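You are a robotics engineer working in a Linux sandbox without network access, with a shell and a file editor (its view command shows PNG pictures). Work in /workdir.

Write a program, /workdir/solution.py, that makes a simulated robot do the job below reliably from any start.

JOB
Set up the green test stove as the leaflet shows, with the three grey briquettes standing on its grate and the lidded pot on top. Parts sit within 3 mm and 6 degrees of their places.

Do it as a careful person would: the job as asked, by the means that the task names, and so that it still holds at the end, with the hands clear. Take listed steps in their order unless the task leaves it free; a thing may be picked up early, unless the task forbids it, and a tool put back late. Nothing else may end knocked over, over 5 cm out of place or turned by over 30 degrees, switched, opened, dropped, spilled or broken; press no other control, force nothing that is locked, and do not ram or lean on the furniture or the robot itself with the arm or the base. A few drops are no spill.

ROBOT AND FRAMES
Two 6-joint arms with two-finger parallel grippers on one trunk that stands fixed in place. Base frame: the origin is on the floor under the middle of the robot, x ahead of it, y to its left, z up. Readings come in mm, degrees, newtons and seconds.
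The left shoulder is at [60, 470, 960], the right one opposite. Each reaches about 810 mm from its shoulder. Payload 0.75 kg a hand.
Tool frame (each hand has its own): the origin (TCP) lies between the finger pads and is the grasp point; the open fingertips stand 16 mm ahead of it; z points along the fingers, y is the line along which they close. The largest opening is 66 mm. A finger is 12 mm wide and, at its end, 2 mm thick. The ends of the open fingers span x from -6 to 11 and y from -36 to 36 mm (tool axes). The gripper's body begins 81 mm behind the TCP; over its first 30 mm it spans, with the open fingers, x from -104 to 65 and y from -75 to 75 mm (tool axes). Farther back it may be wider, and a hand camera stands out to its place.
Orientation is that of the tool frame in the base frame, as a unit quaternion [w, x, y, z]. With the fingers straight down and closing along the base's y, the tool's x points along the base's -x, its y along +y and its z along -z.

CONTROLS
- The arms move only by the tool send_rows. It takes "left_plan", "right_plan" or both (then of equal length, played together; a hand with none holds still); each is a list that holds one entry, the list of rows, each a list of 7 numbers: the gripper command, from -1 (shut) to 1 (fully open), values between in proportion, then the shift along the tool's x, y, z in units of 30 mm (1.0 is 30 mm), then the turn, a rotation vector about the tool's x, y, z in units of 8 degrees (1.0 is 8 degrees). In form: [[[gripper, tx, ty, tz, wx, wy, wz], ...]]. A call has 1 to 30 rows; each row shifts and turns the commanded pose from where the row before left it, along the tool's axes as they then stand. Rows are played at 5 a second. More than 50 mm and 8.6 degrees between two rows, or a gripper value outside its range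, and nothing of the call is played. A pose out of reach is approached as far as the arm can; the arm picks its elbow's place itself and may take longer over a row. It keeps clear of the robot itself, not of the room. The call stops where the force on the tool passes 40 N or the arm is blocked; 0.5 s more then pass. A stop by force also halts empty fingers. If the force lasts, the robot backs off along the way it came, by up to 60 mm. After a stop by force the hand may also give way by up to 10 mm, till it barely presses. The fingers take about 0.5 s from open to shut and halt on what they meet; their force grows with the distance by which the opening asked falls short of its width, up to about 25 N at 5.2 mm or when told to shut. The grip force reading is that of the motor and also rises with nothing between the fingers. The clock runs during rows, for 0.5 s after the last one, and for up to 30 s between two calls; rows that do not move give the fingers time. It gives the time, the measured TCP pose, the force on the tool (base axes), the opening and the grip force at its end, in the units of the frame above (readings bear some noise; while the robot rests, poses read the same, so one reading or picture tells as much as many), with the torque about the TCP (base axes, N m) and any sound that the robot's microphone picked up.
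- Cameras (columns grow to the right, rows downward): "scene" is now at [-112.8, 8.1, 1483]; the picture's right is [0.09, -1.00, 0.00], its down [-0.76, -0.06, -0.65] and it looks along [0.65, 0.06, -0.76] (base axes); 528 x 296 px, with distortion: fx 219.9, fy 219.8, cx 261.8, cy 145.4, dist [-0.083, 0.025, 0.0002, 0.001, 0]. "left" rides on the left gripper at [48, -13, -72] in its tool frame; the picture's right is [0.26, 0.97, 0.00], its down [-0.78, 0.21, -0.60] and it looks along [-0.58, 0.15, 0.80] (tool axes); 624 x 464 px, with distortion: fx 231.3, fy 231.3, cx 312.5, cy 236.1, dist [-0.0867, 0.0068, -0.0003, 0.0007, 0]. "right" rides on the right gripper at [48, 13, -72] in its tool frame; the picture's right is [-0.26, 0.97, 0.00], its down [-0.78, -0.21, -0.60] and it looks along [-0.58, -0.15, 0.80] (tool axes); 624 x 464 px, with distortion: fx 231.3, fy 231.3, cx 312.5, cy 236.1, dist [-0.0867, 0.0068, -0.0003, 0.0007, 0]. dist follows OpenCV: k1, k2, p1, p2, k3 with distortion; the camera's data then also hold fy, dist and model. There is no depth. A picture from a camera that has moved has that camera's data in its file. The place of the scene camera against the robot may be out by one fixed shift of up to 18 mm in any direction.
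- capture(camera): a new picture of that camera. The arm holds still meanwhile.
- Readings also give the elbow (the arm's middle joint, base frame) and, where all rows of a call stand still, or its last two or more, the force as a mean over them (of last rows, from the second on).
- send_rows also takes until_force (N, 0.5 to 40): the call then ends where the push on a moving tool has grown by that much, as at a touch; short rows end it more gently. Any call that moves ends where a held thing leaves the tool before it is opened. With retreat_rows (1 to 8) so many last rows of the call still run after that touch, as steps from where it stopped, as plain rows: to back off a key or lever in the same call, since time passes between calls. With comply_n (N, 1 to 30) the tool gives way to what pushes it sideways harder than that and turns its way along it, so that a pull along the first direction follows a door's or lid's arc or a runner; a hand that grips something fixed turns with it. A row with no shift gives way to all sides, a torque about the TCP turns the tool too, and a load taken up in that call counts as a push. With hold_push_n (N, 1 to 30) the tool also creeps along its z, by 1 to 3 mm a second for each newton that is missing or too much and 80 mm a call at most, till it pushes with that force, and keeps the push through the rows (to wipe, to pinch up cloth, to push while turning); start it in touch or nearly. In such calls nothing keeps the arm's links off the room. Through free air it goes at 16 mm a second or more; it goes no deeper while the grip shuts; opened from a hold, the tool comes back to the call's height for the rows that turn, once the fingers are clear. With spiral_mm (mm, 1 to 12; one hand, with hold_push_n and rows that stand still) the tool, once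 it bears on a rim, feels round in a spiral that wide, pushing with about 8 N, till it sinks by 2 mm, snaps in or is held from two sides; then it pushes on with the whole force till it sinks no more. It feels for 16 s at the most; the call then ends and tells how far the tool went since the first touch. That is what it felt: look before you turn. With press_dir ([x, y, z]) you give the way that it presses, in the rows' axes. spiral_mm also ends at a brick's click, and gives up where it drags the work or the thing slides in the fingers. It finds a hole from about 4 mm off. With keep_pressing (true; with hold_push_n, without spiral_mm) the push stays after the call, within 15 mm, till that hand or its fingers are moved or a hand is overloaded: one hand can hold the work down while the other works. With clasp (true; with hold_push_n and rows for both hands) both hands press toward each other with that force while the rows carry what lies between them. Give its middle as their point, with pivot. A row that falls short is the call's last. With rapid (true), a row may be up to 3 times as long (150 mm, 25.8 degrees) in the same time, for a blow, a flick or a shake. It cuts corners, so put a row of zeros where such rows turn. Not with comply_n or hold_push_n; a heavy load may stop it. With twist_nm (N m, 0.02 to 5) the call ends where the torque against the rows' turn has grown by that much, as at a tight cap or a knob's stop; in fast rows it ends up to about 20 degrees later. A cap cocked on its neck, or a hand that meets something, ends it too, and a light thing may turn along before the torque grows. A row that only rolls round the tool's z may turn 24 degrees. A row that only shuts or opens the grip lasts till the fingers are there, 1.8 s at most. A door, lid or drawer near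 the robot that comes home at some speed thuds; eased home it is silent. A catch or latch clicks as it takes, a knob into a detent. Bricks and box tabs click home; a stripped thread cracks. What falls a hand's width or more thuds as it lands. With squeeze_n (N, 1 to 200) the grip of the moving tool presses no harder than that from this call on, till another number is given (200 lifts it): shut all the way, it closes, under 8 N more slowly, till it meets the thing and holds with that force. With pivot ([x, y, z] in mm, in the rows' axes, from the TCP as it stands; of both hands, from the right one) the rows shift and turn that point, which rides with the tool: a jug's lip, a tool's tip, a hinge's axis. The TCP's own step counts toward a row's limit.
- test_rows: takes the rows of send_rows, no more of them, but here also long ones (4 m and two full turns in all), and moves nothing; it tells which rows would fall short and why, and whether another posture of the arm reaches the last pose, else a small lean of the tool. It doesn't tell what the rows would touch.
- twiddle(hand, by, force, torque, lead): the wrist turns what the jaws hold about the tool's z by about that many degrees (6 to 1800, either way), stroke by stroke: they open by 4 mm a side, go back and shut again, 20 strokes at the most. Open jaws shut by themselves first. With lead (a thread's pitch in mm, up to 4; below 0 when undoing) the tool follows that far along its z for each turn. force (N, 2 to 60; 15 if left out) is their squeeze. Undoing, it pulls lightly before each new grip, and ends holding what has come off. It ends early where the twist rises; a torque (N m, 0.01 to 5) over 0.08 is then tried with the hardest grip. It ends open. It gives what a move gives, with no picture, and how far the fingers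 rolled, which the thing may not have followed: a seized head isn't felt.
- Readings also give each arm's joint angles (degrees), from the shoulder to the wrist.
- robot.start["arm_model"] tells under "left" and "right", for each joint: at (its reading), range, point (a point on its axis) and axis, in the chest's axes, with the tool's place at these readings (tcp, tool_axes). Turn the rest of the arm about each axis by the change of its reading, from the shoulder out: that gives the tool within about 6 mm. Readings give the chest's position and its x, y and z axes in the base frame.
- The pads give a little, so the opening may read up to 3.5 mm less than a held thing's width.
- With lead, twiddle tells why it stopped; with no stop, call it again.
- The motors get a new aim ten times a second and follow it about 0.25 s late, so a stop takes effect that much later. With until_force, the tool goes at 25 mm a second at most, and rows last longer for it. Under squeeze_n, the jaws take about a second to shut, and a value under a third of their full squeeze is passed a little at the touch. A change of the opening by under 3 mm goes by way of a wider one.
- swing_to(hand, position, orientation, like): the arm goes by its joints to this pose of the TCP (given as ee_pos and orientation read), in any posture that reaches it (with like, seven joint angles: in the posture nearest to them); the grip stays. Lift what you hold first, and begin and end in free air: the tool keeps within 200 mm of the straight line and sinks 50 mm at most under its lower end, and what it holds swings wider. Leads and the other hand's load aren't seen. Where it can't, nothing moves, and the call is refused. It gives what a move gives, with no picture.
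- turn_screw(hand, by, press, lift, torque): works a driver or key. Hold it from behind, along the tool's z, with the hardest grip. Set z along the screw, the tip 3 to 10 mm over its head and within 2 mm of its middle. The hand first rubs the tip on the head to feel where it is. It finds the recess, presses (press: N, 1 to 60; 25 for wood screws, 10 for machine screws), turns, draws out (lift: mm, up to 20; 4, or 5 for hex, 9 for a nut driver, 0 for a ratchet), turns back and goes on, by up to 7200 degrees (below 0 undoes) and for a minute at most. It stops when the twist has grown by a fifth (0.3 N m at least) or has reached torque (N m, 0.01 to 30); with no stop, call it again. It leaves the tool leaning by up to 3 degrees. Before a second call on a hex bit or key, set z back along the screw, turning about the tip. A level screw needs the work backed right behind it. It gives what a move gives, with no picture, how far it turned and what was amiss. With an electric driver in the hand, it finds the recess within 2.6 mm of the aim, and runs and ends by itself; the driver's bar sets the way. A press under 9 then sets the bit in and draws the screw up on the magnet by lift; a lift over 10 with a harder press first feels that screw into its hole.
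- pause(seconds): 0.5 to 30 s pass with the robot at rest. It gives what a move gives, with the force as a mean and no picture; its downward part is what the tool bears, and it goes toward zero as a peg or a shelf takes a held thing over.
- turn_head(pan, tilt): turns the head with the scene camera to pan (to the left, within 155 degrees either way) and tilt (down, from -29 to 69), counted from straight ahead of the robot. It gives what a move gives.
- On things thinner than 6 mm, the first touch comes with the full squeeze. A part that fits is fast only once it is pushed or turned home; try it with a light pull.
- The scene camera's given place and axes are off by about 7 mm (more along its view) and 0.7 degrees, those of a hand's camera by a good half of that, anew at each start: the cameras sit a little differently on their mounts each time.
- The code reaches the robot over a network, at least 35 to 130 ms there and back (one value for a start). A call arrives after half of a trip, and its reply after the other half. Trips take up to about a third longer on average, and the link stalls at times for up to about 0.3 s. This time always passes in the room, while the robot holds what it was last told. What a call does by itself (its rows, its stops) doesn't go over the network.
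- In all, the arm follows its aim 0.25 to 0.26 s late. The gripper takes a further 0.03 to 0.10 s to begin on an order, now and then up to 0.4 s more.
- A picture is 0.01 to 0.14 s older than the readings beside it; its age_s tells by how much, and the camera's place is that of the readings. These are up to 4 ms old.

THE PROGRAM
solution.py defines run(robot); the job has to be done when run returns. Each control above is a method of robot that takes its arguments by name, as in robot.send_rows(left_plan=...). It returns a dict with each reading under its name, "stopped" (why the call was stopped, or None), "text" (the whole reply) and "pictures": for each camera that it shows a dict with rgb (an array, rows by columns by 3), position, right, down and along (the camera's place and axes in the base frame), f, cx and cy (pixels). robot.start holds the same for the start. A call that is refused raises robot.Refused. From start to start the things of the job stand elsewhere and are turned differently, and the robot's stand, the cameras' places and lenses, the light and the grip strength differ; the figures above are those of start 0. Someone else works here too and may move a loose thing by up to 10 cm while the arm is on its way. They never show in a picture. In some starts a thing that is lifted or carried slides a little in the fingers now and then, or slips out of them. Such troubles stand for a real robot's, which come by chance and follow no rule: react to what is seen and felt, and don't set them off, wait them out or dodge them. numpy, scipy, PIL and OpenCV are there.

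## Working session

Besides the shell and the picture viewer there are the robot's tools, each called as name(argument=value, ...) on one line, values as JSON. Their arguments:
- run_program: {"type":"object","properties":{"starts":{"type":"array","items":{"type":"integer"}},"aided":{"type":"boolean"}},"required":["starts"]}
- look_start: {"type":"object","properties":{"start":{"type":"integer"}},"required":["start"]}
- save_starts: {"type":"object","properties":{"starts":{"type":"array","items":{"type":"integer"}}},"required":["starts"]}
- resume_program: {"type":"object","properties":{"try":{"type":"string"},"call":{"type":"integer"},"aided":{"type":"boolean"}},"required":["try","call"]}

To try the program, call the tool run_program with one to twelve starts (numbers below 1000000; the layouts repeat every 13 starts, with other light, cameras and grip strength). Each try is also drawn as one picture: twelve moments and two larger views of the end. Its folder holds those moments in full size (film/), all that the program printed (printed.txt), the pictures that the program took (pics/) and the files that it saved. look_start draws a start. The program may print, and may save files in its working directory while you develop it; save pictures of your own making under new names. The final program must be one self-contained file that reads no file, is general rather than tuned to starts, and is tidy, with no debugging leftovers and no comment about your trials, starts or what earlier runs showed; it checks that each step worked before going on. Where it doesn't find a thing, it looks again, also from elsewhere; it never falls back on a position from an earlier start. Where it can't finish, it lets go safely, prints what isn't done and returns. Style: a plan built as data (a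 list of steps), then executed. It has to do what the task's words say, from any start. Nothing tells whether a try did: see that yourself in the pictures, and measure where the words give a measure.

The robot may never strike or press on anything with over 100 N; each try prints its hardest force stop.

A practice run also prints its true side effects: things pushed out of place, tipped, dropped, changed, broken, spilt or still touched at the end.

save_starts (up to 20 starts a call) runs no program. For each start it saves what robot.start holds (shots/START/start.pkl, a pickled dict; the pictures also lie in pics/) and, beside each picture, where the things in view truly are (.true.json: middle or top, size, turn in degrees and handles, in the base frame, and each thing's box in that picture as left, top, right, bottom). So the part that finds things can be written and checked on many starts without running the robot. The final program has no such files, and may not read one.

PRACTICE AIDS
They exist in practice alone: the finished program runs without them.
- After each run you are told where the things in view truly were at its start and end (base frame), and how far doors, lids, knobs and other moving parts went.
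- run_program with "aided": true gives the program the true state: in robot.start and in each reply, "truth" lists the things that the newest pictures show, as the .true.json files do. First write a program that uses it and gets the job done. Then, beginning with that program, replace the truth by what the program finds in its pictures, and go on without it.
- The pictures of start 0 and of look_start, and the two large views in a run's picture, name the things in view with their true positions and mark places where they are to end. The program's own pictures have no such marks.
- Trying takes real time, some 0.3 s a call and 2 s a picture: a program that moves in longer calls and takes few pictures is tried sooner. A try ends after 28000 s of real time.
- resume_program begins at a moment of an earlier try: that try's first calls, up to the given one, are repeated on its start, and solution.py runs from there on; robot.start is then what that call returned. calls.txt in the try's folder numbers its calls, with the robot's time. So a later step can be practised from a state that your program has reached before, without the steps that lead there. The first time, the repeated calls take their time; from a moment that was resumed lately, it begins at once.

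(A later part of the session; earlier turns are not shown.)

```bash
cd /workdir && cat dev/p6_world.py dev/p5_arm.py
```

```text
# ---------------------------------------------------------------- what is where

# For each kind: how many there are, its colour family, the radius and height of that patch of colour,
# the turn after which it looks the same (0: any) and the least score at which a sighting is believed.
Look = namedtuple("Look", "count family radius height period least")
LOOKS = {"stove": Look(1, "green", 75, 50, 360, 0.25), "leaflet": Look(1, "pale", 170, 130, 360, 0.26),
         "ring": Look(1, "clay", 65, 55, 120, 0.22), "pan": Look(1, "pale", 42, 22, 360, 0.33),
         "lid": Look(1, "pale", 55, 10, 0, 0.38), "pot": Look(1, "pale", 50, 55, 180, 0.33),
         "grate": Look(1, "dark", 50, 8, 0, 0.4), "briquette": Look(3, "dark", 24, 35, 0, 0.42),
         "rest": Look(3, "dark", 16, 22, 180, 0.42)}
ON_TABLE = (15, 15, 0.3, 0.1, 0.1, 10)          # doubts: mm and degrees
PUT_DOWN = (1.5, 1.5, 0.5, 0.3, 0.3, 2)
SLID = np.array([3, 1, 3, 3, 8, 3])             # between the pads, in the tool's axes
PINCHED = np.array([0.7, 0.7, 0.2, 0.2, 0.2, 2.5])      # as the jaws shut, about the upright through the TCP
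ASTRAY = np.array([7, 7, 6, 8, 8, 8])
FALLEN = {"briquette": [pose((-33, 0, 17.7), rot("y", 90))],
          "rest": [pose((0, 20, 7.9), rot("x", 90)), pose((-20, 0, 12.9), rot("y", 81.2))]}
CAMERA_NOISE = (0.2, 0.2, 0.2, 0.08, 0.08, 0.08)
SURE = 28.0                                     # the lead in evidence that settles a yaw
CELL = 5.0
FIELD = np.stack(np.meshgrid(np.arange(130, 900, CELL), np.arange(-560, 860, CELL), indexing="ij"), -1)


def spread(pivot, doubt, T):
    """The covariance of a pose's twist, given doubts along and about the axes of a pivot that carries it."""
    A = np.array([gap(T, pivot @ nudged(np.eye(4), 0.01 * e) @ inv(pivot) @ T) / 0.01 for e in np.diag(doubt)])
    return A.T @ A


class Head:
    """The scene camera, with the error of its given pose."""

    DOUBT = (12, 12, 12, 0.7, 0.7, 0.7)
    side, load = "scene", None

    def __init__(self):
        self.given, self.error = np.eye(4), np.zeros(6)

    def correct(self, step):
        self.error = self.error + step

    def camera(self):
        return nudged(self.given, self.error)

    def slope(self, of):
        return np.eye(6)


class World:
    """The things' poses and the errors of arms and cameras, with their joint covariance."""

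    def __init__(self, robot):
        self.robot, self.things = robot, []
        self.upset = set()                      # the kinds of which one may have fallen over
        self.P, self.rows = np.zeros((0, 0)), {}
        self.head = Head()
        self.arms = [Arm(robot, side) for side in ("left", "right")]
        for eye in (self.head, *self.arms):
            self.reset(eye, eye.DOUBT)

    def reset(self, owner, doubt):
        if owner not in self.rows:
            self.rows[owner] = len(self.P) + np.arange(len(doubt))
            self.P = np.pad(self.P, (0, len(doubt)))
        rows = self.rows[owner]
        self.P[rows], self.P[:, rows] = 0, 0
        self.loosen(owner, doubt)

    def loosen(self, owner, doubt):
        rows = self.rows[owner][:len(doubt)]
        self.P[rows, rows] += np.square(doubt)

    def loosen_about(self, body, pivot, doubt):
        self.P[np.ix_(self.rows[body], self.rows[body])] += spread(pivot, doubt, body.T)

    def jolt(self, bodies, mm, degrees):
        """Allows for a common slide and turn of some bodies about the first of them."""
        A = np.zeros((len(self.P), 3))
        for body in bodies:
            x, y = np.radians(body.T[:2, 3] - bodies[0].T[:2, 3])
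            A[self.rows[body][[0, 1, 5]]] = [(1, 0, -y), (0, 1, x), (0, 0, 1)]
        self.P += A * np.square([mm, mm, degrees]) @ A.T

    def assembly(self):
        return [b for b in self.things if b.kind == "stove"] + [b for b in self.things if b.step]

    def doubt(self, owner):
        return np.sqrt(np.diag(self.P)[self.rows[owner]])

    def prior(self, eye, bodies):
        """How the twists of some bodies and of a camera follow from the errors, and their covariance."""
        A, noise = np.zeros((6 * len(bodies) + 6, len(self.P))), []
        for i, body in enumerate(bodies):
            if body.kind == "fingers":
                A[6 * i:6 * i + 6, self.rows[eye]] = eye.slope(eye.tool)
            else:
                A[6 * i:6 * i + 6, self.rows[body]] = np.eye(6)
            blur = body.mesh.rough * (0.4 + 0.004 * norm(body.T[:3, 3] - eye.camera()[:3, 3]))
            noise += (blur,) * 3 + (0.3, 0.3, 1.2 * blur)
        A[-6:, self.rows[eye]] = eye.slope(eye.camera)
        return A, A @ self.P @ A.T + np.diag(np.square(noise + list(CAMERA_NOISE)))

    def fuse(self, eye, view, bodies, least=0.45, learn=True):
        """Fits bodies in a picture and corrects all errors by those that match. Gives these bodies."""
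        homes, start = {b: b.T for b in [*self.things, *bodies]}, view.T
        while bodies:
            A, S = self.prior(eye, bodies)
            after = view.fit(bodies, self.things, S)
            moved = np.concatenate([gap(homes[b], b.T) for b in bodies] + [gap(eye.camera(), view.T)])
            good = [b for b in bodies if b.match > least and b.seen > 12]
            for body, T in homes.items():
                body.T = T
            if good == bodies:
                gain = np.linalg.solve(S, A @ self.P).T
                step = gain @ moved
                for owner, rows in self.rows.items():
                    owner.correct(step[rows])
                if learn:
                    self.P -= gain @ (S - after) @ gain.T
                    self.P = (self.P + self.P.T) / 2
                break
            bodies, view.T = good, start
        view.T = eye.camera()
        self.carry()
        return bodies

    def carry(self):
        for arm in self.arms:
            if arm.load:
                arm.load.T = arm.camera() @ arm.hold

    def picture(self, eye):
        """A new picture, with the camera where it is believed to be and the hand masked out."""
        view = View(self.robot.capture(camera=eye.side)["pictures"][eye.side])
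        if eye is self.head:
            eye.given = view.T
        else:
            eye.q = joints(eye.side, view.T @ inv(eye.nominal))
            self.loosen(eye, 0.012 * math.sqrt(eye.travel) * np.array([0.4, 0.5, 0.5, 1, 1, 1]))
            eye.travel = 0.0
            view.T = eye.camera()
            self.carry()
            if eye.checks and eye.opening > 60:
                eye.checks -= 1
                self.fuse(eye, view, [Body("fingers", eye.tool(), finger_mesh(eye.opening, FINGER[:3]))], 0.3)
            view.free[view.silhouette(hand_mesh(eye.opening), eye.tool(), 4)] = 0
        view.T = eye.camera()
        return view

    def look(self, eye):
        """Takes a picture and learns from it. Gives the picture and the things that were where they should be."""
        view = self.picture(eye)
        for body in self.things:
            body.match, body.seen = 0.0, 0
        if eye.load:
            self.track(eye, view)
        near = [b for b in self.things if not b.held and (eye is self.head or view.distance(b) < 520)]
        edges = [e for e in view.edges(near, self.things) if len(e.points) > 15]
        shown = [e.body for e in edges]
        if edges and min(view.leeway(e, self.prior(eye, [e.body])[1]) for e in edges) > 4:
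            view.T = inv(view.search(shown, self.things, view.T, self.prior(eye, [])[1])) @ view.T
            self.fuse(eye, view, shown, learn=False)
        voters = [b for b in shown if not b.sure or b.votes is not None and self.lies_about(b) and view.distance(b) < 260]
        for body in self.fuse(eye, view, shown, 0.35, learn=False) if voters else ():
            if body in voters:
                self.vote(view, body)
        return view, self.fuse(eye, view, shown)

    def track(self, arm, view):
        """Follows a load that slides in the fingers. A slide that a later picture does not bear out is taken back."""
        load = arm.load

        def match(hold):
            load.T = view.T @ hold
            view.rate([load], self.things)
            return load.match

        load.T = view.T @ max((arm.first_hold, arm.hold), key=match)
        load.lost = not self.refit(view, load, arm.tool(), SLID)
        arm.hold = inv(view.T) @ load.T

    def refit(self, view, body, pivot, doubt):
        """Seeks a body round its pose and moves it if it then suits the picture clearly better. Tells whether it suits."""
        view.rate([body], self.things)
        home, camera, seen = body.T, view.T, body.seen
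        best = (max(body.match + 0.25 * body.mesh.rough, 0.52), home)
        for width in (0, 1, 2.5) if body.match < 0.8 and seen > 12 else ():
            body.T = home
            if width:
                body.T = view.search([body], self.things, pivot, spread(pivot, width * doubt, pivot)) @ home
            view.fit([body], self.things, block_diag(spread(pivot, 0.4 * doubt, body.T), 1e-6 * np.eye(6)))
            view.T = camera
            unlikely = 0.025 * norm(gap(np.eye(4), inv(pivot) @ body.T @ inv(home) @ pivot) / doubt) ** 2
            best = max(best, (body.match * (body.seen > 0.5 * seen) - unlikely, body.T), key=lambda entry: entry[0])
        body.T = best[1]
        view.rate([body], self.things)
        return body.match > 0.4 or seen <= 12

    def vote(self, view, body):
        """Turns a nearly round thing to the yaw that all pictures so far speak for."""
        period = LOOKS[body.kind].period
        yaws = wrap(np.arange(0, period, 2.5), period)
        votes = body.votes + view.evidence(body, self.things, yaws)
        best = votes.argmax()
        if abs(yaws[best]) > 3 or not body.sure:
            body.T, votes = nudged(body.T, (0, 0, 0, 0, 0, yaws[best])), np.roll(votes, -best)
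            self.loosen(body, (0, 0, 0, 0, 0, 3))
        body.votes = np.maximum(votes - votes.max(), -1.2 * SURE)
        body.sure = body.votes[np.abs(yaws) > 10].max() < -SURE

    def guesses(self, view, kind, x, y, others):
        """For each stance that a kind of thing may have near a point of the table: how well it suits a picture, and its pose."""
        look, found = LOOKS[kind], []
        for stance in [np.eye(4), *FALLEN.get(kind, []) * (kind in self.upset)]:
            body = Body(kind, flat(x, y, TABLE_Z) @ stance)
            period = look.period if stance[2, 2] > 0.99 else 360
            body.T = view.scan(body, others, 12 + 0.5 * look.radius, np.arange(0, period or 1, min(15, 700 / look.radius)))[1]
            camera = view.T
            view.fit([body], others, np.diag(np.square([4, 4, 0.3, 0.1, 0.1, 6, 0.3, 0.3, 2, 0.1, 0.1, 0.1])))
            view.T = camera
            edge = view.edges([body], others)[0]
            whole = len(view.edges([body], anywhere=True)[0].points)
            if len(edge.points) > max(12, 0.4 * whole):
                found.append((body.match * view.scores(edge, body.T[None], 1)[0], body.T))
        return found

    def reconsider(self, view, body):
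        """Gives a part that may have fallen over the stance that suits a picture best."""
        found = self.guesses(view, body.kind, *apply(body.T, (0, 0, 20))[:2], [b for b in self.things if b is not body])
        score, T = max(found, key=lambda entry: entry[0], default=(0.0, body.T))
        if score > 0.3 and norm(gap(body.T, T)) > 5:
            body.T = T
            self.reset(body, ON_TABLE)

    def sightings(self, view, kind, others):
        """Poses at which a kind of thing seems to be on the table, best first."""
        look, colours = LOOKS[kind], view.colours()
        unexplained = colours[look.family].copy()
        for body in others:
            unexplained &= ~view.silhouette(body.mesh, body.T, 1)
        rays = view.rays(np.dstack([FIELD, np.full(FIELD.shape[:2], TABLE_Z + look.height)]))
        shown = view.shows(rays)
        patch, table = (view.sample(m.astype(np.float32), rays) * shown for m in (unexplained, colours["table"]))
        narrow, wide = 0.65 * look.radius / CELL, 1.4 * look.radius / CELL + 2
        blob = cv2.GaussianBlur(patch, (0, 0), narrow) - cv2.GaussianBlur(patch, (0, 0), wide)
        blob *= np.minimum(cv2.GaussianBlur(table, (0, 0), wide) / (0.45 - look.radius / 500), 1) ** 2
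        found = []
        for _ in range(4 * look.count + 1):
            if blob.max() < 0.02:
                break
            x, y = FIELD[np.unravel_index(blob.argmax(), blob.shape)]
            blob *= np.linalg.norm(FIELD - (x, y), axis=2) > 1.3 * look.radius
            found += self.guesses(view, kind, x, y, others)
        return [T for score, T in sorted(found, key=lambda entry: -entry[0]) if score > look.least]

    def of_kind(self, kind):
        return [b for b in self.things if b.kind == kind]

    def lies_about(self, body):
        """Whether a body is a part that is on the table, and not in or on the stove."""
        return (body.kind not in ("stove", "leaflet") and not body.held and body.T[2, 3] < TABLE_Z + 25
                and all(norm(body.T[:3, 3] - stove.T[:3, 3]) > 85 for stove in self.of_kind("stove")))

    def missing(self):
        return tuple(kind for kind, look in LOOKS.items() if len(self.of_kind(kind)) < look.count)

    def add(self, kind, T, doubt):
        self.things.append(Body(kind, T))
        self.reset(self.things[-1], doubt)
        return self.things[-1]

    def forget(self, body):
        self.things.remove(body)
        self.upset.add(body.kind)

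    def census(self, view, kinds=tuple(LOOKS)):
        """Adds the things that are missing, as far as a picture shows them."""
        for kind in [k for k in self.missing() if k in kinds]:
            for T in self.sightings(view, kind, self.things):
                middles = [apply(b.T, (0, 0, 20)) for b in self.things]
                if kind in self.missing() and all(norm(middle - apply(T, (0, 0, 20))) > 22 for middle in middles):
                    body = self.add(kind, T, ON_TABLE)
                    body.measured = kind not in self.upset & set(FALLEN)
                    if kind in ("stove", "ring", "pot"):
                        body.votes, body.sure = 0.0, False
                        self.vote(view, body)

    def relocate(self, eye, view):
        """Seeks the stove, with all that is on it, far round its old place."""
        group = self.assembly()
        homes = [b.T for b in group]
        motion = view.search(group, self.things, group[0].T, np.diag(np.square((45, 45, 0, 0, 0, 12))))
        for body in group:
            body.T = motion @ body.T
        self.jolt(group, 5, 8)
        group[0].lost = group[0] not in self.fuse(eye, view, group, 0.5)
        for body, home in zip(group, homes):
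            body.T = home if group[0].lost else body.T

    def bare(self, view):
        """For each cell of the field: how far the table reaches round it with nothing on it but known parts."""
        table = view.colours()["table"]
        for body in self.things:
            if body.kind != "leaflet":
                table |= view.silhouette(body.mesh, body.T, 2)
        rays = view.rays(np.dstack([FIELD, np.full(FIELD.shape[:2], TABLE_Z)]))
        table = (view.sample(table.astype(np.float32), rays) > 0.4) & view.shows(rays)
        table = cv2.morphologyEx(np.pad(table, 6).astype(np.uint8), cv2.MORPH_CLOSE, np.ones((4, 4), np.uint8))
        return CELL * cv2.distanceTransform(table, cv2.DIST_L2, 5)[6:-6, 6:-6]

    def footing(self):
        """The same for the area that the things stand round, which alone is sure to be the table's top and not its side."""
        feet = [apply(b.T, 0.5 * b.mesh.quads.reshape(-1, 3))[:, :2] for b in self.things if tilt_of(b.T) < 45]
        hull = cv2.convexHull(np.round((np.concatenate(feet) - FIELD[0, 0])[:, ::-1] / CELL).astype(np.int32))
        return 2.5 * CELL * cv2.distanceTransform(cv2.fillConvexPoly(np.zeros(FIELD.shape[:2], np.uint8), hull, 1), cv2.DIST_L2, 5)


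# ---------------------------------------------------------------- driving an arm

WEIGHTS = np.array([0.00166, 0.00127, 0.0009])      # at elbow, wrist and TCP: degrees of shoulder sag per mm of lever
LOADS = {"pan": 0.00046, "grate": 0.00078, "briquette": 0.00018, "ring": 0.0013, "rest": 0.0005, "pot": 0.00035, "lid": 0.0001}
EASY_SAG = 2.32                                     # at about 0.15 degrees more, the shoulder can lift no further
SOFTNESS = np.array([0, 1, 0.7, 3.0, 2.0, 0])      # of each joint, against the shoulder
FRICTION = np.array([0.13, 0.42, 0.29, 0.1, 0.1, 0.16])    # degrees by which each joint trails its command
SLIP = 0.12                                                 # degrees of motion over which that builds up


class Trouble(Exception):
    """A move did not go as meant; the step is taken up again from what can be seen."""


class Stopped(Trouble):
    """The robot cut a move short."""


def eased(n):
    t = np.arange(1, n + 1) / n
    return t * t * (3 - 2 * t)


class Arm:
    """One arm: where it truly is for given readings, and what to command so that it gets to given readings."""

    DOUBT = (0.7, 0.7, 0.7, 3.5, 3, 3.5, 6, 6, 3, 2, 2, 2, 0.25, 0.25, 0.25)

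    def __init__(self, robot, side):
        self.robot, self.side = robot, side
        self.error = np.zeros(15)               # joint zeros, shift of the base, twist of the camera on its mount
        self.nominal = inv(self.reading(robot.start)) @ View(robot.start["pictures"][side]).T
        self.checks = 3                         # pictures in which the fingers are yet to be fitted
        self.aim = None                         # the commanded pose, where it is known
        self.lean, self.trim = np.zeros(6), np.zeros(6)
        self.grip, self.travel = 1.0, 0.0
        self.load = None                        # the thing held
        self.hold = self.first_hold = None      # its pose as the camera has it: now, and when it was gripped
        self.width, self.dropped = 0.0, False   # the opening at which it was gripped, and whether it has slipped out
        self.awkward = False                    # whether it would not go in as it is held
        self.mishaps = []                       # joint angles at which the present step went wrong
        self.trail = []                         # joint angles on the way into a tight place
        self.note(robot.start)

    def reading(self, reply):
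        w, x, y, z = reply[self.side + "_orientation"]
        return pose(reply[self.side + "_ee_pos"], Rotation.from_quat([x, y, z, w]).as_matrix())

    def note(self, reply):
        self.q = joints(self.side, self.reading(reply))
        self.opening = reply[self.side + "_opening"]

    def correct(self, step):
        self.error = self.error + step

    def tool(self, error=None):
        """The true pose of the TCP."""
        error = self.error if error is None else error
        return shifted(links(self.side, self.q + error[:6])[-1], error[6:9])

    def frames(self, q):
        """The true poses of the links for joint readings or a stack of them."""
        return [shifted(T, self.error[6:9]) for T in links(self.side, q + self.error[:6])]

    def camera(self, error=None):
        error = self.error if error is None else error
        return self.tool(error) @ nudged(self.nominal, error[9:])

    def grasp(self):
        """The pose of the load in the tool's frame."""
        return nudged(self.nominal, self.error[9:]) @ self.hold

    def weight(self):
        return LOADS[self.load.kind] if self.load else 0.0

    def burden(self, q, kind, T):
        """A cost that grows as a part at this pose comes near to what the shoulder can lift at these joint readings."""
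        frames = self.frames(q)
        levers = [np.linalg.norm(F[..., :2, 3] - frames[0][..., :2, 3], axis=-1) for F in (frames[2], frames[4], frames[5], T)]
        sag = sum(weight * lever for weight, lever in zip((*WEIGHTS, LOADS[kind]), levers))
        return (np.fmax(sag - EASY_SAG, 0) / 0.03) ** 2

    def slope(self, of):
        """How the pose of the tool or the camera changes with each of the arm's errors."""
        here = of()
        return np.array([gap(here, of(self.error + 0.01 * e)) / 0.01 for e in np.eye(15)]).T

    def solve(self, T):
        """The joint readings at which the TCP truly has this pose (or stack of poses)."""
        return joints(self.side, shifted(T, -self.error[6:9])) - self.error[:6]

    def command(self, q):
        """The pose to ask for so that the joints come to q in spite of gravity and friction."""
        frames = np.array(links(self.side, q))
        weights, centres, sag = WEIGHTS, frames[[2, 4, 5], :3, 3], np.zeros(6)
        if self.load:
            weights, centres = np.r_[weights, self.weight()], np.r_[centres, apply(frames[5] @ self.grasp(), [(0, 0, 20)])]
        for j, column in ((1, 1), (2, 1), (3, 2), (4, 1)):
            moment = np.cross(centres - frames[j, :3, 3], (0, 0, -1)) @ frames[j, :3, column]
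            sag[j] = SOFTNESS[j] * (weights * moment)[(j > 1) + (j > 2):].sum()
        band = FRICTION + 0.52 * np.abs(sag) * (0, 1, 0, 0, 0, 0)
        return links(self.side, q - sag + band * self.lean + self.trim)[-1]

    def sync(self):
        self.lean = np.zeros(6)
        self.aim = self.command(self.q)
        x, y, z, w = Rotation.from_matrix(self.aim[:3, :3]).as_quat().tolist()
        try:
            self.note(self.robot.swing_to(hand=self.side, position=self.aim[:3, 3].tolist(), orientation=[w, x, y, z]))
        except self.robot.Refused:
            self.aim = links(self.side, self.q)[-1]

    def play(self, poses):
        """Sends rows that lead the commanded pose through these poses."""
        rows = []
        for T in poses:
            whole = gap(self.aim, T)
            parts = max(1, math.ceil(norm(whole[:3]) / 45), math.ceil(norm(whole[3:]) / 8))
            for _ in range(parts):
                R = self.aim[:3, :3].T
                rows.append([self.grip, *(R @ whole[:3] / parts / 30).tolist(), *(R @ whole[3:] / parts / 8).tolist()])
                self.aim = nudged(self.aim, whole / parts)
        for first in range(0, len(rows), 30):
            try:
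                reply = self.robot.send_rows(**{self.side + "_plan": [rows[first:first + 30]]})
                self.note(reply)
            except self.robot.Refused as refusal:
                reply = {"stopped": str(refusal)}
            self.dropped = bool(self.load) and (self.opening < 0.5 * self.width or "left the tool" in str(reply["stopped"]))
            if reply["stopped"] or self.dropped:
                self.aim = None
                if self.dropped:
                    raise Trouble(f"the {self.load.kind} slipped out")
                raise Stopped(f"the {self.side} arm {reply['stopped']}")

    def lead(self, start, path):
        """Leads the joints' aim from a start along a path."""
        if not np.isfinite(path).all():
            raise Trouble(f"the way leads out of the {self.side} arm's reach")
        if self.aim is None:
            self.sync()
        path, poses = np.r_[[start], path], []
        for i in range(int(len(path) == 2), len(path)):
            ahead = path[min(i + 2, len(path) - 1)] - path[max(i - 1, 0)]
            self.lean = np.clip(ahead / SLIP + self.lean * (len(path) > 2), -1, 1)
            poses.append(self.command(path[i]))
        self.lean[1] = 0                        # else the shoulder creeps on
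        self.travel += np.abs(np.diff(path, axis=0)).max(1).sum()
        self.play(poses + [poses[-1], self.command(path[-1])])

    def follow(self, path, free=True):
        """Goes along a path, and on after a stop that mere friction explains. What is missed in free air trims later commands."""
        for left in (3, 2, 1, 0):
            try:
                self.lead(self.q, path)
                break
            except Stopped:
                if not left or drag(self.q, self.weight()) < 24:
                    raise
                path = path[np.abs(path - self.q).max(1).argmin():]
        if free:
            self.trim = np.clip(self.trim + 0.2 * np.clip(path[-1] - self.q, -0.6, 0.6), -1.5, 1.5)

    def line(self, T, step=20.0, start=None):
        """Joint angles along the straight way to a pose, with a soft start and end."""
        start = self.tool() if start is None else start
        whole = gap(start, T)
        n = max(2, math.ceil(1.5 * max(norm(whole[:3]), 4 * norm(whole[3:])) / step))
        return self.solve(nudged(start, eased(n)[:, None] * whole))

    def arc(self, q, start=None):
        """Joint angles that change evenly up to q, with a soft start and end."""
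        start = self.q if start is None else start
        n = max(2, math.ceil(1.5 * np.abs((q - start) / (4, 4, 5, 7, 7, 8)).max()))
        return start + eased(n)[:, None] * (q - start)

    def settle(self, T, within, point=(0, 0, 0), tries=4):
        """Goes to a pose and corrects till a point of the tool lies sideways within so many mm of its aim."""
        for _ in range(tries):
            far = norm(gap(self.tool(), T)) > 4
            if not far and norm((apply(self.tool(), point) - apply(T, point)) * (1, 1, 0.5)) < within:
                break
            self.follow(self.line(T, 12) if far else self.solve(T)[None])

    def back_out(self, keep=0):
        """Retraces the way into a tight place, up to its stop of this number."""
        stops, self.trail = [self.q, *self.trail[keep:][::-1]], self.trail[:keep]
        if len(stops) > 1:
            self.follow(np.concatenate([self.arc(b, a) for a, b in zip(stops, stops[1:])]), False)

    def relax(self):
        """The command that leaves the joints at rest where they are."""
        if self.aim is None:
            self.sync()
        self.lean = np.zeros(6)
        return self.command(self.q)

    def jaws(self, opening):
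        rest = self.relax()
        self.play([rest])
        self.grip = float(np.clip(opening / 33 - 1, -1, 1))
        self.play([rest] * 3)
```

```bash
cd /workdir && cat dev/p7_clear.py && cat dev/tail.py
```

```text
# ---------------------------------------------------------------- keeping clear

def tube(r0, r1, z0, z1):
    """The distance of points from an upright tube, or a cylinder if r0 is 0."""
    r0 = r0 or -r1
    return lambda p: outside(np.abs(np.stack([np.hypot(p[:, 0], p[:, 1]) - (r0 + r1) / 2, p[:, 2] - (z0 + z1) / 2], 1))
                             - ((r1 - r0) / 2, (z1 - z0) / 2))


def box(low, high, T=np.eye(4)):
    """The distance of points from a box."""
    return lambda p: outside(np.abs(apply(inv(T), p) - np.add(low, high) / 2) - np.subtract(high, low) / 2)


def outside(excess):
    return np.linalg.norm(np.maximum(excess, 0), axis=1) + np.minimum(excess.max(1), 0)


SOLIDS = {
    "stove": [tube(53.4, 75, 0, RIM_Z + 1), tube(0, 75, 0, LEDGE_Z)],
    "ring": [tube(55.6, 65.3, 0, RING_H)],
    "pot": [tube(55, 57, 0, POT_H), tube(0, 57, 0, 3), box((56, -15, 41), (76.5, 15, 48.5)), box((-76.5, -15, 41), (-56, 15, 48.5))],
    "pan": [box((-34, -38, 0), (34, 69.5, 28.3)), box((-6.3, -70, 8), (6.3, -38, 26))],
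    "grate": [tube(0, 52, 0, GRATE_T), tube(0, 6.2, 0, 47.3)],
    "briquette": [tube(0, 18, 0, 66)],
    "rest": [box((-19, -8, 20), (19, 8, REST_H)), box((-14.5, -8, 0), (14.5, 8, 20))],
    "lid": [tube(0, 59, 0, 10), tube(0, 35, 0, 15), tube(0, 12, 0, 37)],
    "leaflet": [box((-6, -214, 0), (12, 214, 313), pose((-96.5, 0, 0), rot("y", 30.2))), box((-100, -214, 0), (100, 214, 4)),
                box((RIDGE_X, -214, 0), (100, 214, 235))],
}


def skin(quads, spacing, margin):
    """Balls (x, y, z, radius) spread over some quads."""
    points = []
    for a, b, c, d in quads:
        u, v = (np.linspace(0, 1, 2 + int(max(norm(e), norm(f)) / spacing * 2)) for e, f in ((b - a, c - d), (d - a, c - b)))
        points.append(np.linspace(a + np.outer(u, b - a), d + np.outer(u, c - d), len(v)).reshape(-1, 3))
    points = np.concatenate(points)
    points = points[np.unique(np.round(points / spacing), axis=0, return_index=True)[1]]
    return np.c_[points, np.full(len(points), margin)]


BALLS = {kind: skin(mesh.quads, 14, 4) for kind, mesh in MESH.items() if kind != "leaflet"}
FINGER_BALLS = np.array([(x, y, z, 1.5 + (16 - z) / 30) for upper, lower in zip(FINGER, FINGER[1:])
                         for z, a, b, inner, outer in np.linspace(upper, lower, 1 + int((upper[0] - lower[0]) / 7), endpoint=False)
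                         for x in np.linspace(a, b, 4) for y in (inner, outer)])
BODY_BALLS = np.r_[skin(Mesh(block(-28, 28, -75, 75, -115, -81, IRON), block(28, 65, -32, 32, -100, -70, IRON),
                             block(-110, -28, -40, 40, -165, -95, IRON)).quads, 17, 10),
                   [(0, 0, z, 48) for z in (-130, -155, -180, -205)]]
TRUNK_CORNER = (168, 848)               # x and z of the trunk's upper front edge, with the margin that the robot keeps
FOREARM_BALLS = np.array([(0, 0, z, 48) for z in range(-270, 1, 27)])


def placed(balls, T):
    """Balls carried to a pose or to each pose of a stack, as one list."""
    centres = apply(T, balls[:, :3]).reshape(-1, 3)
    return np.c_[centres, np.resize(balls[:, 3], len(centres))]


def arm_balls(arm, q, opening):
    frames, finger = arm.frames(q), FINGER_BALLS + (0, opening / 2, 0, 0)
    return np.r_[placed(np.r_[finger, finger * (1, -1, 1, 1), BODY_BALLS], frames[5]), placed(FOREARM_BALLS, frames[3])]


def room(balls, kind, T):
    """The least gap, up to 40 mm, between some balls and a thing."""
    size = 340 if kind == "leaflet" else 105
    near = balls[((balls[:, :3] - T[:3, 3]) ** 2).sum(1) < (balls[:, 3] + size + 40) ** 2]
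    local = apply(inv(T), near[:, :3])
    return min((solid(local) - near[:, 3]).min(initial=40) for solid in SOLIDS[kind])


def headroom(arm, balls):
    """The least gap between some balls and the table or the robot's trunk."""
    beyond = balls[:, [0, 2]] - arm.error[[6, 8]] - TRUNK_CORNER
    return (np.minimum(balls[:, 2] - TABLE_Z, outside(beyond)) - balls[:, 3]).min()


def raised(arm, q, height, thrift):
    """A pose that holds the hand higher, drawn in as far as reach demands, or by thrift mm for each unit of strain saved."""
    T, pulls = shifted(arm.frames(q)[5], (0, 0, height)), np.arange(0, 260, 10)
    poses = nudged(T, np.outer(pulls, np.r_[unit((SHOULDER[arm.side] - T[:3, 3]) * (1, 1, 0)), 0, 0, 0]))
    options = arm.solve(poses)
    cost = pulls + thrift * np.where(np.abs(options - q).max(1) < 70, strain(options, arm.weight()), np.inf)
    return poses[cost.argmin()] if np.isfinite(cost.min()) else arm.frames(q)[5]


def route(arm, goal, things, ready):
    """A path of joint angles to a goal that keeps the arm and its load clear: up as far as need be, across, and down."""
    def gaps(q):
        balls = arm_balls(arm, q, arm.opening)
        if arm.load:
            balls = np.r_[balls, placed(BALLS[arm.load.kind], arm.frames(q)[5] @ arm.grasp())]
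        return np.array([headroom(arm, balls) - 12] + [room(balls, b.kind, b.T) for b in things if not b.held])

    def climbs(q):
        """Straight ways up that come no nearer to anything, each with its cost."""
        here, ways = gaps(q), [(0.0, np.array([q]))]
        for height, thrift in product((45, 100, 180), (40, 0.1)):
            way = np.r_[[q], arm.line(raised(arm, q, height, thrift), 35, arm.frames(q)[5])]
            if np.isfinite(way).all() and (gaps(way) > np.minimum(0.4 * here, here - 2)).all():
                ways.append((height / 40 + strain(way[-1], arm.weight()), way))
        return ways

    options = sorted(product(climbs(arm.q), climbs(goal)), key=lambda pair: pair[0][0] + pair[1][0])
    for wanted, between, ((_, up), (_, down)) in product((14, 5), ([], [ready]), options):
        stops = [up[-1], *between, down[-1]]
        if gaps(np.array(stops)).min() >= wanted:
            across = np.concatenate([arm.arc(b, a) for a, b in zip(stops, stops[1:])])
            if gaps(np.r_[across, (across[1:] + across[:-1]) / 2]).min() >= wanted:
                return np.r_[up[1:], across, down[::-1][1:]]
    raise Trouble(f"there is no clear way for the {arm.side} arm")


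# ---------------------------------------------------------------- choosing arm and grip

Grip = namedtuple("Grip", "T width opening cost")       # the tool's pose in the thing's frame, and the jaws shut and open
Move = namedtuple("Move", "cost thing arm grip turn site blockers sweep")
PAD_X, LET_GO = 2.5, 11.0                               # the pads' middle in the tool's frame; the jaws open by this much
BLOCKED, RELAYED = 12.0, 5.0                            # costs of first setting a part aside, and of putting it down on the way
HOPELESS = 80.0                                         # no move is tried at a higher cost


def grips(point, heading, pitches, width, opening, easy_pitch, cost=0.0):
    return [Grip(pose(point, pointing(heading, pitch)) @ pose((-PAD_X, 0, 0)), width, opening, cost + (pitch / easy_pitch) ** 2)
            for pitch in pitches]


def wall_grips(radius, rim, angles, *details):
    """Pinches of a round wall at the angles of its flats. The farther the fingers lean, the less deep they may reach."""
    depths = {-30: 12, -20: 14, -10: 15, 0: 15, 10: 15, 20: 15, 30: 14, 35: 13, 40: 11, 45: 9, 50: 7, 55: 5, 60: 2}
    return [grip._replace(T=grip.T @ pose((0, 0, -6))) for pitch, depth in depths.items() for a in angles for side in (90, -90)
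            for grip in grips(rot("z", a) @ (radius, 0, rim - depth), a + side, [pitch], *details)]


def fallen_grips(kind, point, heading, *jaws):
    """Grips for a part that lies on its side, with the front of the pads at a point above the table."""
    return [grip._replace(T=inv(FALLEN[kind][0]) @ grip.T @ pose((0, 0, -10))) for turn in (0, 180)
            for grip in grips(point, heading + turn, (-50, -40, -30, -15, 0, 15, 30, 40, 50), *jaws, 90, 5)]


GRIPS = {
    "pan": [grip for pitches, cost in (((17.5, *range(20, 56, 5)), 0), ((15,), 1), (range(-10, 11, 5), 2))
            for grip in grips((0, -65, 24), 90, pitches, 12.6, 30, 45, cost)],
    "grate": grips((0, 0, 38), 0, range(-20, 51, 10), 12.4, 34, 35),
    "briquette": grips((0, 0, 54), 0, range(-20, 71, 10), 35.4, 54, 35) + fallen_grips("briquette", (13, 0, 13.5), 0, 35.4, 54),
    "ring": wall_grips(RING_MID, RING_H, range(110, 191, 20), 9.7, 25, 15),
    "rest": (grips((0, 0, 42), 0, range(-30, 61, 10), 15.8, 34, 35) + grips((0, 0, 42), 90, range(-30, 61, 10), 38, 56, 35, 2)
             + fallen_grips("rest", (0, -14.5, 12), 90, 37.5, 56) + fallen_grips("rest", (9, 0, 12), 0, 40, 58)),
    "pot": wall_grips(56, POT_H, np.arange(33.75, 150, 22.5), 2, 25, 22) + grips((71, 0, 51), 180, range(25, 66, 10), 30, 48, 35, 3),
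    "lid": grips((0, 0, 35), 0, range(-20, 61, 10), 22, 44, 35),
}


def symmetries(kind):
    return turns("z", np.arange(0, 360, LOOKS[kind].period or 15))


def upward(*heights):
    return [flat(0, 0, z) for z in heights]


class Site:
    """A place for a thing, on the table or on another thing. The stops on the way in are poses relative to that place:
    those of the approach lie in free air, those of the insertion may touch, and the last of them lies beyond the place."""

    def __init__(self, place, base=None, step=None):
        self.place, self.base, self.step = place, base, step
        vertical = [inv(place) @ T @ place for T in upward(85, 45, 16, 2, -2.5)]
        self.way = WAYS[step.kind] if step else Way(vertical[:3], vertical[3:], 3.5, (0, 0, 0), None)

    def at(self, stop=np.eye(4)):
        return (self.base.T if self.base else np.eye(4)) @ self.place @ stop


class Visit:
    """For one arm at one site of a thing: the cost of each grip at each equivalent turn, refined on demand."""

    def __init__(self, arm, thing, site, things, placing, options=None):
        self.arm, self.kind, self.site, self.placing = arm, thing.kind, site, placing
        self.lenience = 2.0 if options else 0.0     # with the thing in hand, the margins may be used
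        self.others, self.grips = [b for b in things if b is not thing], options or GRIPS[thing.kind]
        self.stops, self.checked = site.at(np.array(site.way.approach + site.way.insertion[:-1])), {}
        self.q = arm.solve(self.stops @ symmetries(self.kind)[:, None] @ np.array([g.T for g in self.grips])[:, None, None])
        self.cost = strain(self.q, LOADS[self.kind]).max(-1) + np.where(np.abs(np.diff(self.q, axis=2)).max((2, 3)) < 45, 0, np.inf)
        self.cost += arm.burden(self.q[:, :, -1], self.kind, site.at())
        for q in arm.mishaps:
            self.cost += 2.5 * np.exp(-np.nan_to_num(np.abs(self.q[:, :, -1] - q).max(-1) / 14) ** 2)

    def refine(self, g, k):
        """Adds the cost of nearness to other things. Loose parts in the way are noted; anything else forbids it."""
        hand = arm_balls(self.arm, self.q[g, k], self.grips[g].width + LET_GO if self.placing else self.grips[g].opening)
        both = np.r_[hand, placed(BALLS[self.kind], self.stops)] if self.placing else hand
        blockers = []
        if headroom(self.arm, hand) + self.lenience < 0 or not self.placing and room(hand, self.kind, self.site.at()) < 0:
            self.cost[g, k] = np.inf
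        for body in self.others:
            loose = body.kind in GRIPS and not body.step
            space = room(both if loose or not self.site.base else hand, body.kind, body.T) + self.lenience
            blockers += [body] * bool(loose and space < 0)
            self.cost[g, k] += (4 if body.kind == "leaflet" else 1.5) * math.exp(-space / 8) if space >= 0 else BLOCKED if loose else np.inf
        self.checked[g, k] = blockers, both

    def best_turn(self, g, limit):
        """The cheapest turn for a grip, refined as far as it may cost less than the limit."""
        while True:
            k = int(self.cost[g].argmin())
            if (g, k) in self.checked or self.cost[g, k] >= limit:
                return k
            self.refine(g, k)


def best_move(thing, starts, goals, limit):
    """The cheapest move, given visits of the same arms to its start and its goal; None if it costs more than limit."""
    best = None
    for start, goal in zip(starts, goals):
        holds = np.array([grip.cost for grip in start.grips]) * (2.2 if goal.site.step else 1)     # fitting needs a good hold
        least = start.cost.min(1) + goal.cost.min(1) + holds
        for g in np.argsort(least):
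            if least[g] >= limit:
                break
            j = goal.best_turn(g, limit - holds[g] - start.cost[g].min())
            spent = holds[g] + goal.cost[g, j]
            i = start.best_turn(g, limit - spent)
            if spent + start.cost[g, i] < limit:
                limit, first, last = spent + start.cost[g, i], start.checked[g, i], goal.checked[g, j]
                best = Move(limit, thing, start.arm, start.grips[g], symmetries(thing.kind)[i], goal.site,
                            first[0] + last[0], np.r_[first[1], last[1]])
    return best


def held_turn(arm, site, things):
    """The cost at which an arm can put its load at a site as it holds it, and the best equivalent turn for that."""
    visit = Visit(arm, arm.load, site, things, True, [Grip(inv(arm.grasp()), arm.opening, None, 0)])
    k = visit.best_turn(0, np.inf)
    return visit.cost[0, k] if (0, k) in visit.checked and not visit.checked[0, k][0] else np.inf, symmetries(arm.load.kind)[k]


class Planner:
    """Chooses the next move: straight to the goal, by way of a bare spot, or of a part that is in the way."""

    def __init__(self, arms, things, bare):
        self.arms, self.things, self.bare = arms, things, bare

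    def visits(self, thing, site, placing):
        return [Visit(arm, thing, site, self.things, placing) for arm in self.arms]

    def spots(self, thing, near, keep_out=np.zeros((0, 4)), most=14, lying=False, crowded=False):
        """Sites on the table, nearest to a point first; if crowded, also those from which small parts must be taken away."""
        others = [b for b in self.things if b is not thing and not (crowded and b.kind in FALLEN and not b.step)]
        stance, period = (FALLEN[thing.kind][0], 360) if lying else (np.eye(4), LOOKS[thing.kind].period)
        radius = np.linalg.norm(placed(BALLS[thing.kind], stance)[:, :2], axis=1).max()
        cells, count = FIELD[self.bare > (0.6 if thing.kind == "pan" else 1) * radius + 6], 0
        while len(cells) and count < most:
            x, y = cells[np.linalg.norm(cells - near, axis=1).argmin()]
            poses = [flat(x, y, TABLE_Z, yaw) @ stance for yaw in np.arange(0, period or 1, 30)]
            poses = [T for T in poses if all(room(placed(BALLS[thing.kind], T), b.kind, b.T) > 8 for b in others)
                     and room(keep_out, thing.kind, T) > 10]
            cells = cells[np.linalg.norm(cells - (x, y), axis=1) > (30 if poses else 12)]
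            count += bool(poses)
            yield from map(Site, poses)

    def relay(self, thing, spots, goals, limit):
        """The first of two moves that bring a thing to its goal by way of one of some spots, with the cost of both."""
        starts, best = self.visits(thing, Site(thing.T), False), None
        for spot in spots:
            second = best_move(thing, self.visits(thing, spot, False), goals, limit - RELAYED)
            first = second and best_move(thing, starts, self.visits(thing, spot, True), limit - RELAYED - second.cost)
            if first:
                limit = first.cost + second.cost + RELAYED
                best = first._replace(cost=limit, blockers=first.blockers + second.blockers, sweep=np.r_[first.sweep, second.sweep])
        return best

    def set_down(self, arm):
        """A spot on the table for what an arm holds."""
        def cost(spot):
            return held_turn(arm, spot, self.things)[0] + norm(spot.at()[:2, 3] - arm.load.T[:2, 3]) / 150

        best = min(self.spots(arm.load, arm.load.T[:2, 3], most=40), key=cost, default=None)
        if not best or np.isinf(cost(best)):
            raise Trouble(f"there is no place to put the {arm.load.kind} down")
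        return best

    def aside(self, thing, keep_out=np.zeros((0, 4)), depth=3):
        """A move that takes a thing out of the way, or first what is in its own way."""
        starts, best = self.visits(thing, Site(thing.T), False), None
        for spot in self.spots(thing, thing.T[:2, 3], keep_out):
            best = best_move(thing, starts, self.visits(thing, spot, True), best.cost - 0.3 if best else HOPELESS) or best
        return self.unblocked(best, thing, depth - 1)

    def unblocked(self, move, thing, depth):
        if not move or move.blockers and not depth:
            raise Trouble(f"no way was found to move the {thing.kind}")
        return self.aside(move.blockers[0], move.sweep, depth) if move.blockers else move

    def next_move(self, candidates, site):
        best, goals = None, {thing: self.visits(thing, site, True) for thing in candidates}
        for thing in sorted(candidates, key=lambda b: b.T[1, 3]):
            limit = best.cost - RELAYED if best else HOPELESS
            best = best_move(thing, self.visits(thing, Site(thing.T), False), goals[thing], limit) or best
        middle = (site.at()[0, 3] - 130, 0)
        for crowded, thing in product((False, True), candidates):
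            if not best or best.cost > RELAYED + 3 + crowded * BLOCKED:
                spots = self.spots(thing, middle, crowded=crowded)
                best = self.relay(thing, spots, goals[thing], best.cost if best else HOPELESS) or best
        for thing in [b for b in candidates if tilt_of(b.T) > 45]:      # it may have to be laid elsewhere before it can be stood up
            for spot in self.spots(thing, middle, most=4):
                best = best or self.relay(thing, self.spots(thing, middle, most=4, lying=True), self.visits(thing, spot, True), HOPELESS)
        return self.unblocked(best, candidates[0], 3)


# ================= development only =================
import pickle, time, traceback, json, os
np.set_printoptions(precision=1, suppress=True, linewidth=200)
CONF = __CONF__
DIAG, SNAPS, TAP = [], [], {}
KIND = {'silver ash pan':'pan','black grate':'grate','grey test briquette':'briquette','clay fire ring':'ring','black pot rest':'rest','silver test pot':'pot','silver pot lid':'lid','green stove body':'stove'}
def D(*a): DIAG.append('%4d %4.0f ' % (TAP['r'].n, TAP['r'].t) + ' '.join(str(x) for x in a))
class Tap:
    def __init__(s, r): s.r, s.start, s.Refused, s.n, s.t, s.last, s.truth = r, r.start, r.Refused, 0, 0, r.start, []
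    def __getattr__(s, name):
        f = getattr(s.r, name)
        def g(**k):
            s.n += 1; out = f(**k); s.t = out.get('t', s.t)
            if 'left_opening' in out: s.last = out
            if name == 'capture': s.truth = out.get('truth', [])
            if name == 'capture' and s.n < 12 and k['camera'] == 'scene': D('NAMES', sorted({t['name'] for t in s.truth if t['name'] not in KIND}))
            if out.get('stopped'): D('STOPPED', out['stopped'][:75], [round(out[h + '_joint angles'][3]) for h in ('left', 'right')])
            if 'sound' in out and out['sound']: D('SOUND', out['sound'])
            return out
        return g
class Pick(pickle.Pickler):
    def persistent_id(s, o):
        if isinstance(o, Tap): return ('robot', 0)
        if isinstance(o, Mesh): return ('mesh', [k for k, m in MESH.items() if m is o][0])
        if isinstance(o, Step): return ('step', [i for i, p in enumerate(PLAN) if p is o][0])
        if isinstance(o, type) and o.__name__ in ('Job', 'World', 'Arm', 'Head', 'Body', 'Grip', 'Site'): return ('cls', o.__name__)
class Unpick(pickle.Unpickler):
    def persistent_load(s, p): return TAP['r'] if p[0] == 'robot' else MESH[p[1]] if p[0] == 'mesh' else PLAN[p[1]] if p[0] == 'step' else globals()[p[1]]
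def freeze(o):
    import io; b = io.BytesIO(); Pick(b).dump(o); return b.getvalue()
def thaw(b):
    import io; return Unpick(io.BytesIO(b)).load()
def wrapm(cls, name, before=None, after=None):
    if not hasattr(cls, name): return
    f = getattr(cls, name)
    def g(self, *a, **k):
        c = before(self, *a, **k) if before else None
        r = f(self, *a, **k)
        if after: after(self, r, c, *a, **k)
        return r
    setattr(cls, name, g)
def truth_of(b):
    c = [t for t in TAP['r'].truth if KIND.get(t['name']) == b.kind]
    return min(c, key=lambda t: norm(np.array(t['centre']) - b.T[:3, 3])) if c else None
def after_look(w, r, c, eye):
    SNAPS.append((TAP['r'].n, eye.side, c, freeze(w), TAP['r'].truth))
    o = ' '.join('%s%.0f' % (b.kind[:2].upper() if b.held else b.kind[:2], 100 * b.match) + ('' if b in r[1] or b.held and not b.lost else '!') for b in w.things if b.seen > 15)
    known = TAP.setdefault('known', [])
    for t in TAP['r'].truth:
        held = any(a.load and a.load.kind == KIND.get(t['name']) and norm(a.load.T[:3, 3] - t['centre']) < 70 for a in w.arms)
        if not held and not any(n == t['name'] and norm(np.subtract(p, t['centre'])) < 2.5 for n, p in known):
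            if any(n == t['name'] for n, p in known) and not any(b.kind == KIND.get(t['name']) and norm((apply(b.T, (0, 0, t['size'][2] / 2)) - t['centre'])) < 16 and t['tilt'] < 3 for b in w.things if b.kind != 'stove') and TAP['r'].t > 45: D('TRUTH', t['name'], t['centre'], t['yaw'], 'tilt', t['tilt'])
            known.append((t['name'], t['centre']))
    if eye.load:
        g = gap(TAP['g0'], eye.grasp()); t = truth_of(eye.load)
        o += ' | slid %s tilt %.1f' % (g, tilt_of(eye.load.T)) + (' true %s' % t['tilt'] if t else '')
        if 'site' in TAP: o += ' off %s' % (inv(TAP['site'].at()) @ eye.load.T)[:3, 3]
    D('  look', eye.side, o)
def after_jaws(a, r, c, opening, **k):
    D('  jaws %.0f -> %.1f' % (opening, a.opening))
wrapm(Job, 'lift', lambda j, a: TAP.update(g0=a.grasp()))
def after_lead(a, r, c, start, path):
    if a.load and TAP.get('inserting'):
        at = lambda T: (inv(TAP['site'].at()) @ T @ a.grasp())[:3, 3]
        D('    aim', at(a.frames(path[-1])[5]), 'at', at(a.tool()), 'q', a.q[1:3].round())
wrapm(Arm, 'lead', None, after_lead)
def after_follow(a, r, c, path, free=True, **k):
    if not free: pass
    elif a.load and free and 'site' not in TAP:
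        p = a.command(a.q); LOADS[a.load.kind] += 1e-4; s = gap(a.command(a.q), p)[2]; LOADS[a.load.kind] -= 1e-4
        D('  weight', a.load.kind, '%.1f' % (1e4 * LOADS[a.load.kind] + gap(a.frames(path[-1])[5], a.tool())[2] / s))
    elif CONF.get('moves') and norm(gap(a.frames(path[-1])[5], a.tool())[:3]) > 3: D('  moved', len(path), 'miss', gap(a.frames(path[-1])[5], a.tool()))
def before_pick(j, m):
    TAP['move'] = m; TAP.pop('site', None)
    D('PICK', m.thing.kind, m.thing.T[:3, 3], m.arm.side, 'pitch %.0f w %.0f cost %.1f' % (tilt_of(m.grip.T @ np.diag([1, 1, -1, 1])), m.grip.width, m.cost), 'to', 'goal' if m.site.step else m.site.at()[:3, 3])
def before_put(j, arm, site): TAP['site'] = site; return arm.load
def after_put(j, r, b, arm, site):
    t, o = truth_of(b), ''
    if t and site.base and truth_of(site.base):
        u = truth_of(site.base); T = lambda t: flat(*t['centre'][:2], t['foot_top_z'][0], t['yaw'])
        B = T(u) @ flat(0, 0, 0, yaw_of(site.base.T) - u['yaw'] - wrap(yaw_of(site.base.T) - u['yaw'], LOOKS[site.base.kind].period))
        o = 'true %s tilt %s' % (np.array(misfit(Body(b.kind, T(t)), B @ site.place)), t['tilt'])
        x = -arm.tool()[:3, 0] * (1, 1, 0); x = unit(x); H = np.array([x[:2], (-x[1], x[0])])
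        o += ' fwd/left bel %s true %s' % (H @ (b.T - site.at())[:2, 3], H @ (T(t) - B @ site.place)[:2, 3])
    D('PUT', b.kind, np.array(misfit(b, site.at())), o)
def before_step(j, *a):
    TAP['inserting'] = 0
    if not any(x.load for x in j.world.arms): TAP['saves'][TAP['r'].n] = freeze(j)
    D('STEP', a[0].words) if TAP.get('step') is not a[0] else D('  again')
    TAP['step'] = a[0]
    if CONF.get('until') and a[0].kind == CONF['until']: raise KeyboardInterrupt
def offs(j, parts):
    S = j.world.assembly()[0]; u = truth_of(S); o = ''
    for b in parts:
        t = truth_of(b); p = (S.T @ flat(*(b.kind == 'briquette') * b.step.place[:2, 3], 0))[:2, 3]
        o += ' %s %s' % (b.kind[:2], b.T[:2, 3] - p) + (' true %s' % (np.subtract(t['centre'], u['centre'])[:2] - (flat(0, 0, 0, u['yaw']) @ b.step.place)[:2, 3] * (b.kind == 'briquette')) if t and u else '')
    return o
def before_measure(j, b):
    TAP['parts'] = P = [x for x in j.world.things if x.step and WAYS[x.kind].snug and x.kind in (b.kind, b.step.base)]; TAP['job'] = j; D('MEASURE', offs(j, P))
def after_inspect(j, *a, **k):
    if TAP.get('parts'): D('   sees', offs(j, [b for b in TAP['parts'] if b.step]))
def after_measure(j, *a):
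    D('MEASURED', 'again: %s' % [b.kind for b in TAP['parts'] if not b.step] if any(not b.step for b in TAP['parts']) else 'ok'); TAP['parts'] = None
wrapm(Job, 'measure', before_measure, after_measure); wrapm(Job, 'inspect', None, after_inspect)
wrapm(World, 'reconsider', lambda w, v, b: tilt_of(b.T), lambda w, r, c, v, b: D('STANCE %.0f -> %.0f' % (c, tilt_of(b.T))))
_init = Trouble.__init__
Trouble.__init__ = lambda s, *a: (_init(s, *a), D('TROUBLE', *a))[0]
wrapm(World, 'look', lambda w, eye: freeze(w), after_look); wrapm(Arm, 'jaws', None, after_jaws); wrapm(Arm, 'follow', None, after_follow)
wrapm(World, 'census', lambda w, *a: list(w.things), lambda w, r, c, *a: [b for b in w.things if b not in c] and D('  found', ' '.join('%s(%.0f,%.0f,%.0f%s)' % (b.kind[:2], *b.T[:2, 3], yaw_of(b.T), ',lying' if tilt_of(b.T) > 20 else '') for b in w.things if b not in c), 'missing', w.missing()))
wrapm(World, 'vote', lambda w, v, b: (b.sure, yaw_of(b.T)), lambda w, r, c, v, b: (c[0] != b.sure or b.sure and abs(wrap(c[1] - yaw_of(b.T), 360)) > 1) and D('  sure' if b.sure else '  unsure', b.kind, '%.0f' % yaw_of(b.T)))
wrapm(Job, 'insert', lambda *a: TAP.update(inserting=1), lambda j, r, c, arm, site, poses: (TAP.update(inserting=0), D('  insert', arm.load.kind if site.step else 'table', r, (inv(site.at()) @ arm.tool() @ arm.grasp())[:3, 3]))); wrapm(Job, 'pick', before_pick); wrapm(Job, 'put', before_put, after_put); wrapm(Job, 'recover', before_step); wrapm(Job, 'regain', lambda j, b: D('REGAIN', b.kind, b.T[:3, 3])); wrapm(World, 'forget', lambda w, b: D('FORGET', b.kind, b.T[:3, 3], '%.2f' % b.match, b.seen))
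_run = run
def run(robot):
    TAP['r'] = r = Tap(robot); TAP['saves'] = {}; t0 = time.time()
    try:
        if CONF.get('resume'):
            folder, call = CONF['resume']; r.n = call
            job = thaw(pickle.load(open('/workdir/runs/%s/log.pkl' % folder, 'rb'))[1][call])
            job.attempts, job.in_vain, job.settings, job.footing = Counter(), Counter(), Counter(), getattr(job, 'footing', None)
            for b in job.world.things: b.measured = getattr(b, 'measured', True)
            Job.__new__ = lambda cls, *a: job if a else object.__new__(cls)
            Job.__init__ = Job.survey = lambda s, *a: None
        _run(r)
    except KeyboardInterrupt:
        pass
    except Exception:
        DIAG.append(traceback.format_exc()[-500:]); print('CRASH', traceback.format_exc()[-80:])
    D('END %.0f s real, %.0f s cpu' % (time.time() - t0, time.process_time()))
    open('diag.txt', 'w').write('\n'.join(DIAG) + '\n'); pickle.dump((SNAPS, TAP['saves']), open('log.pkl', 'wb'))
```

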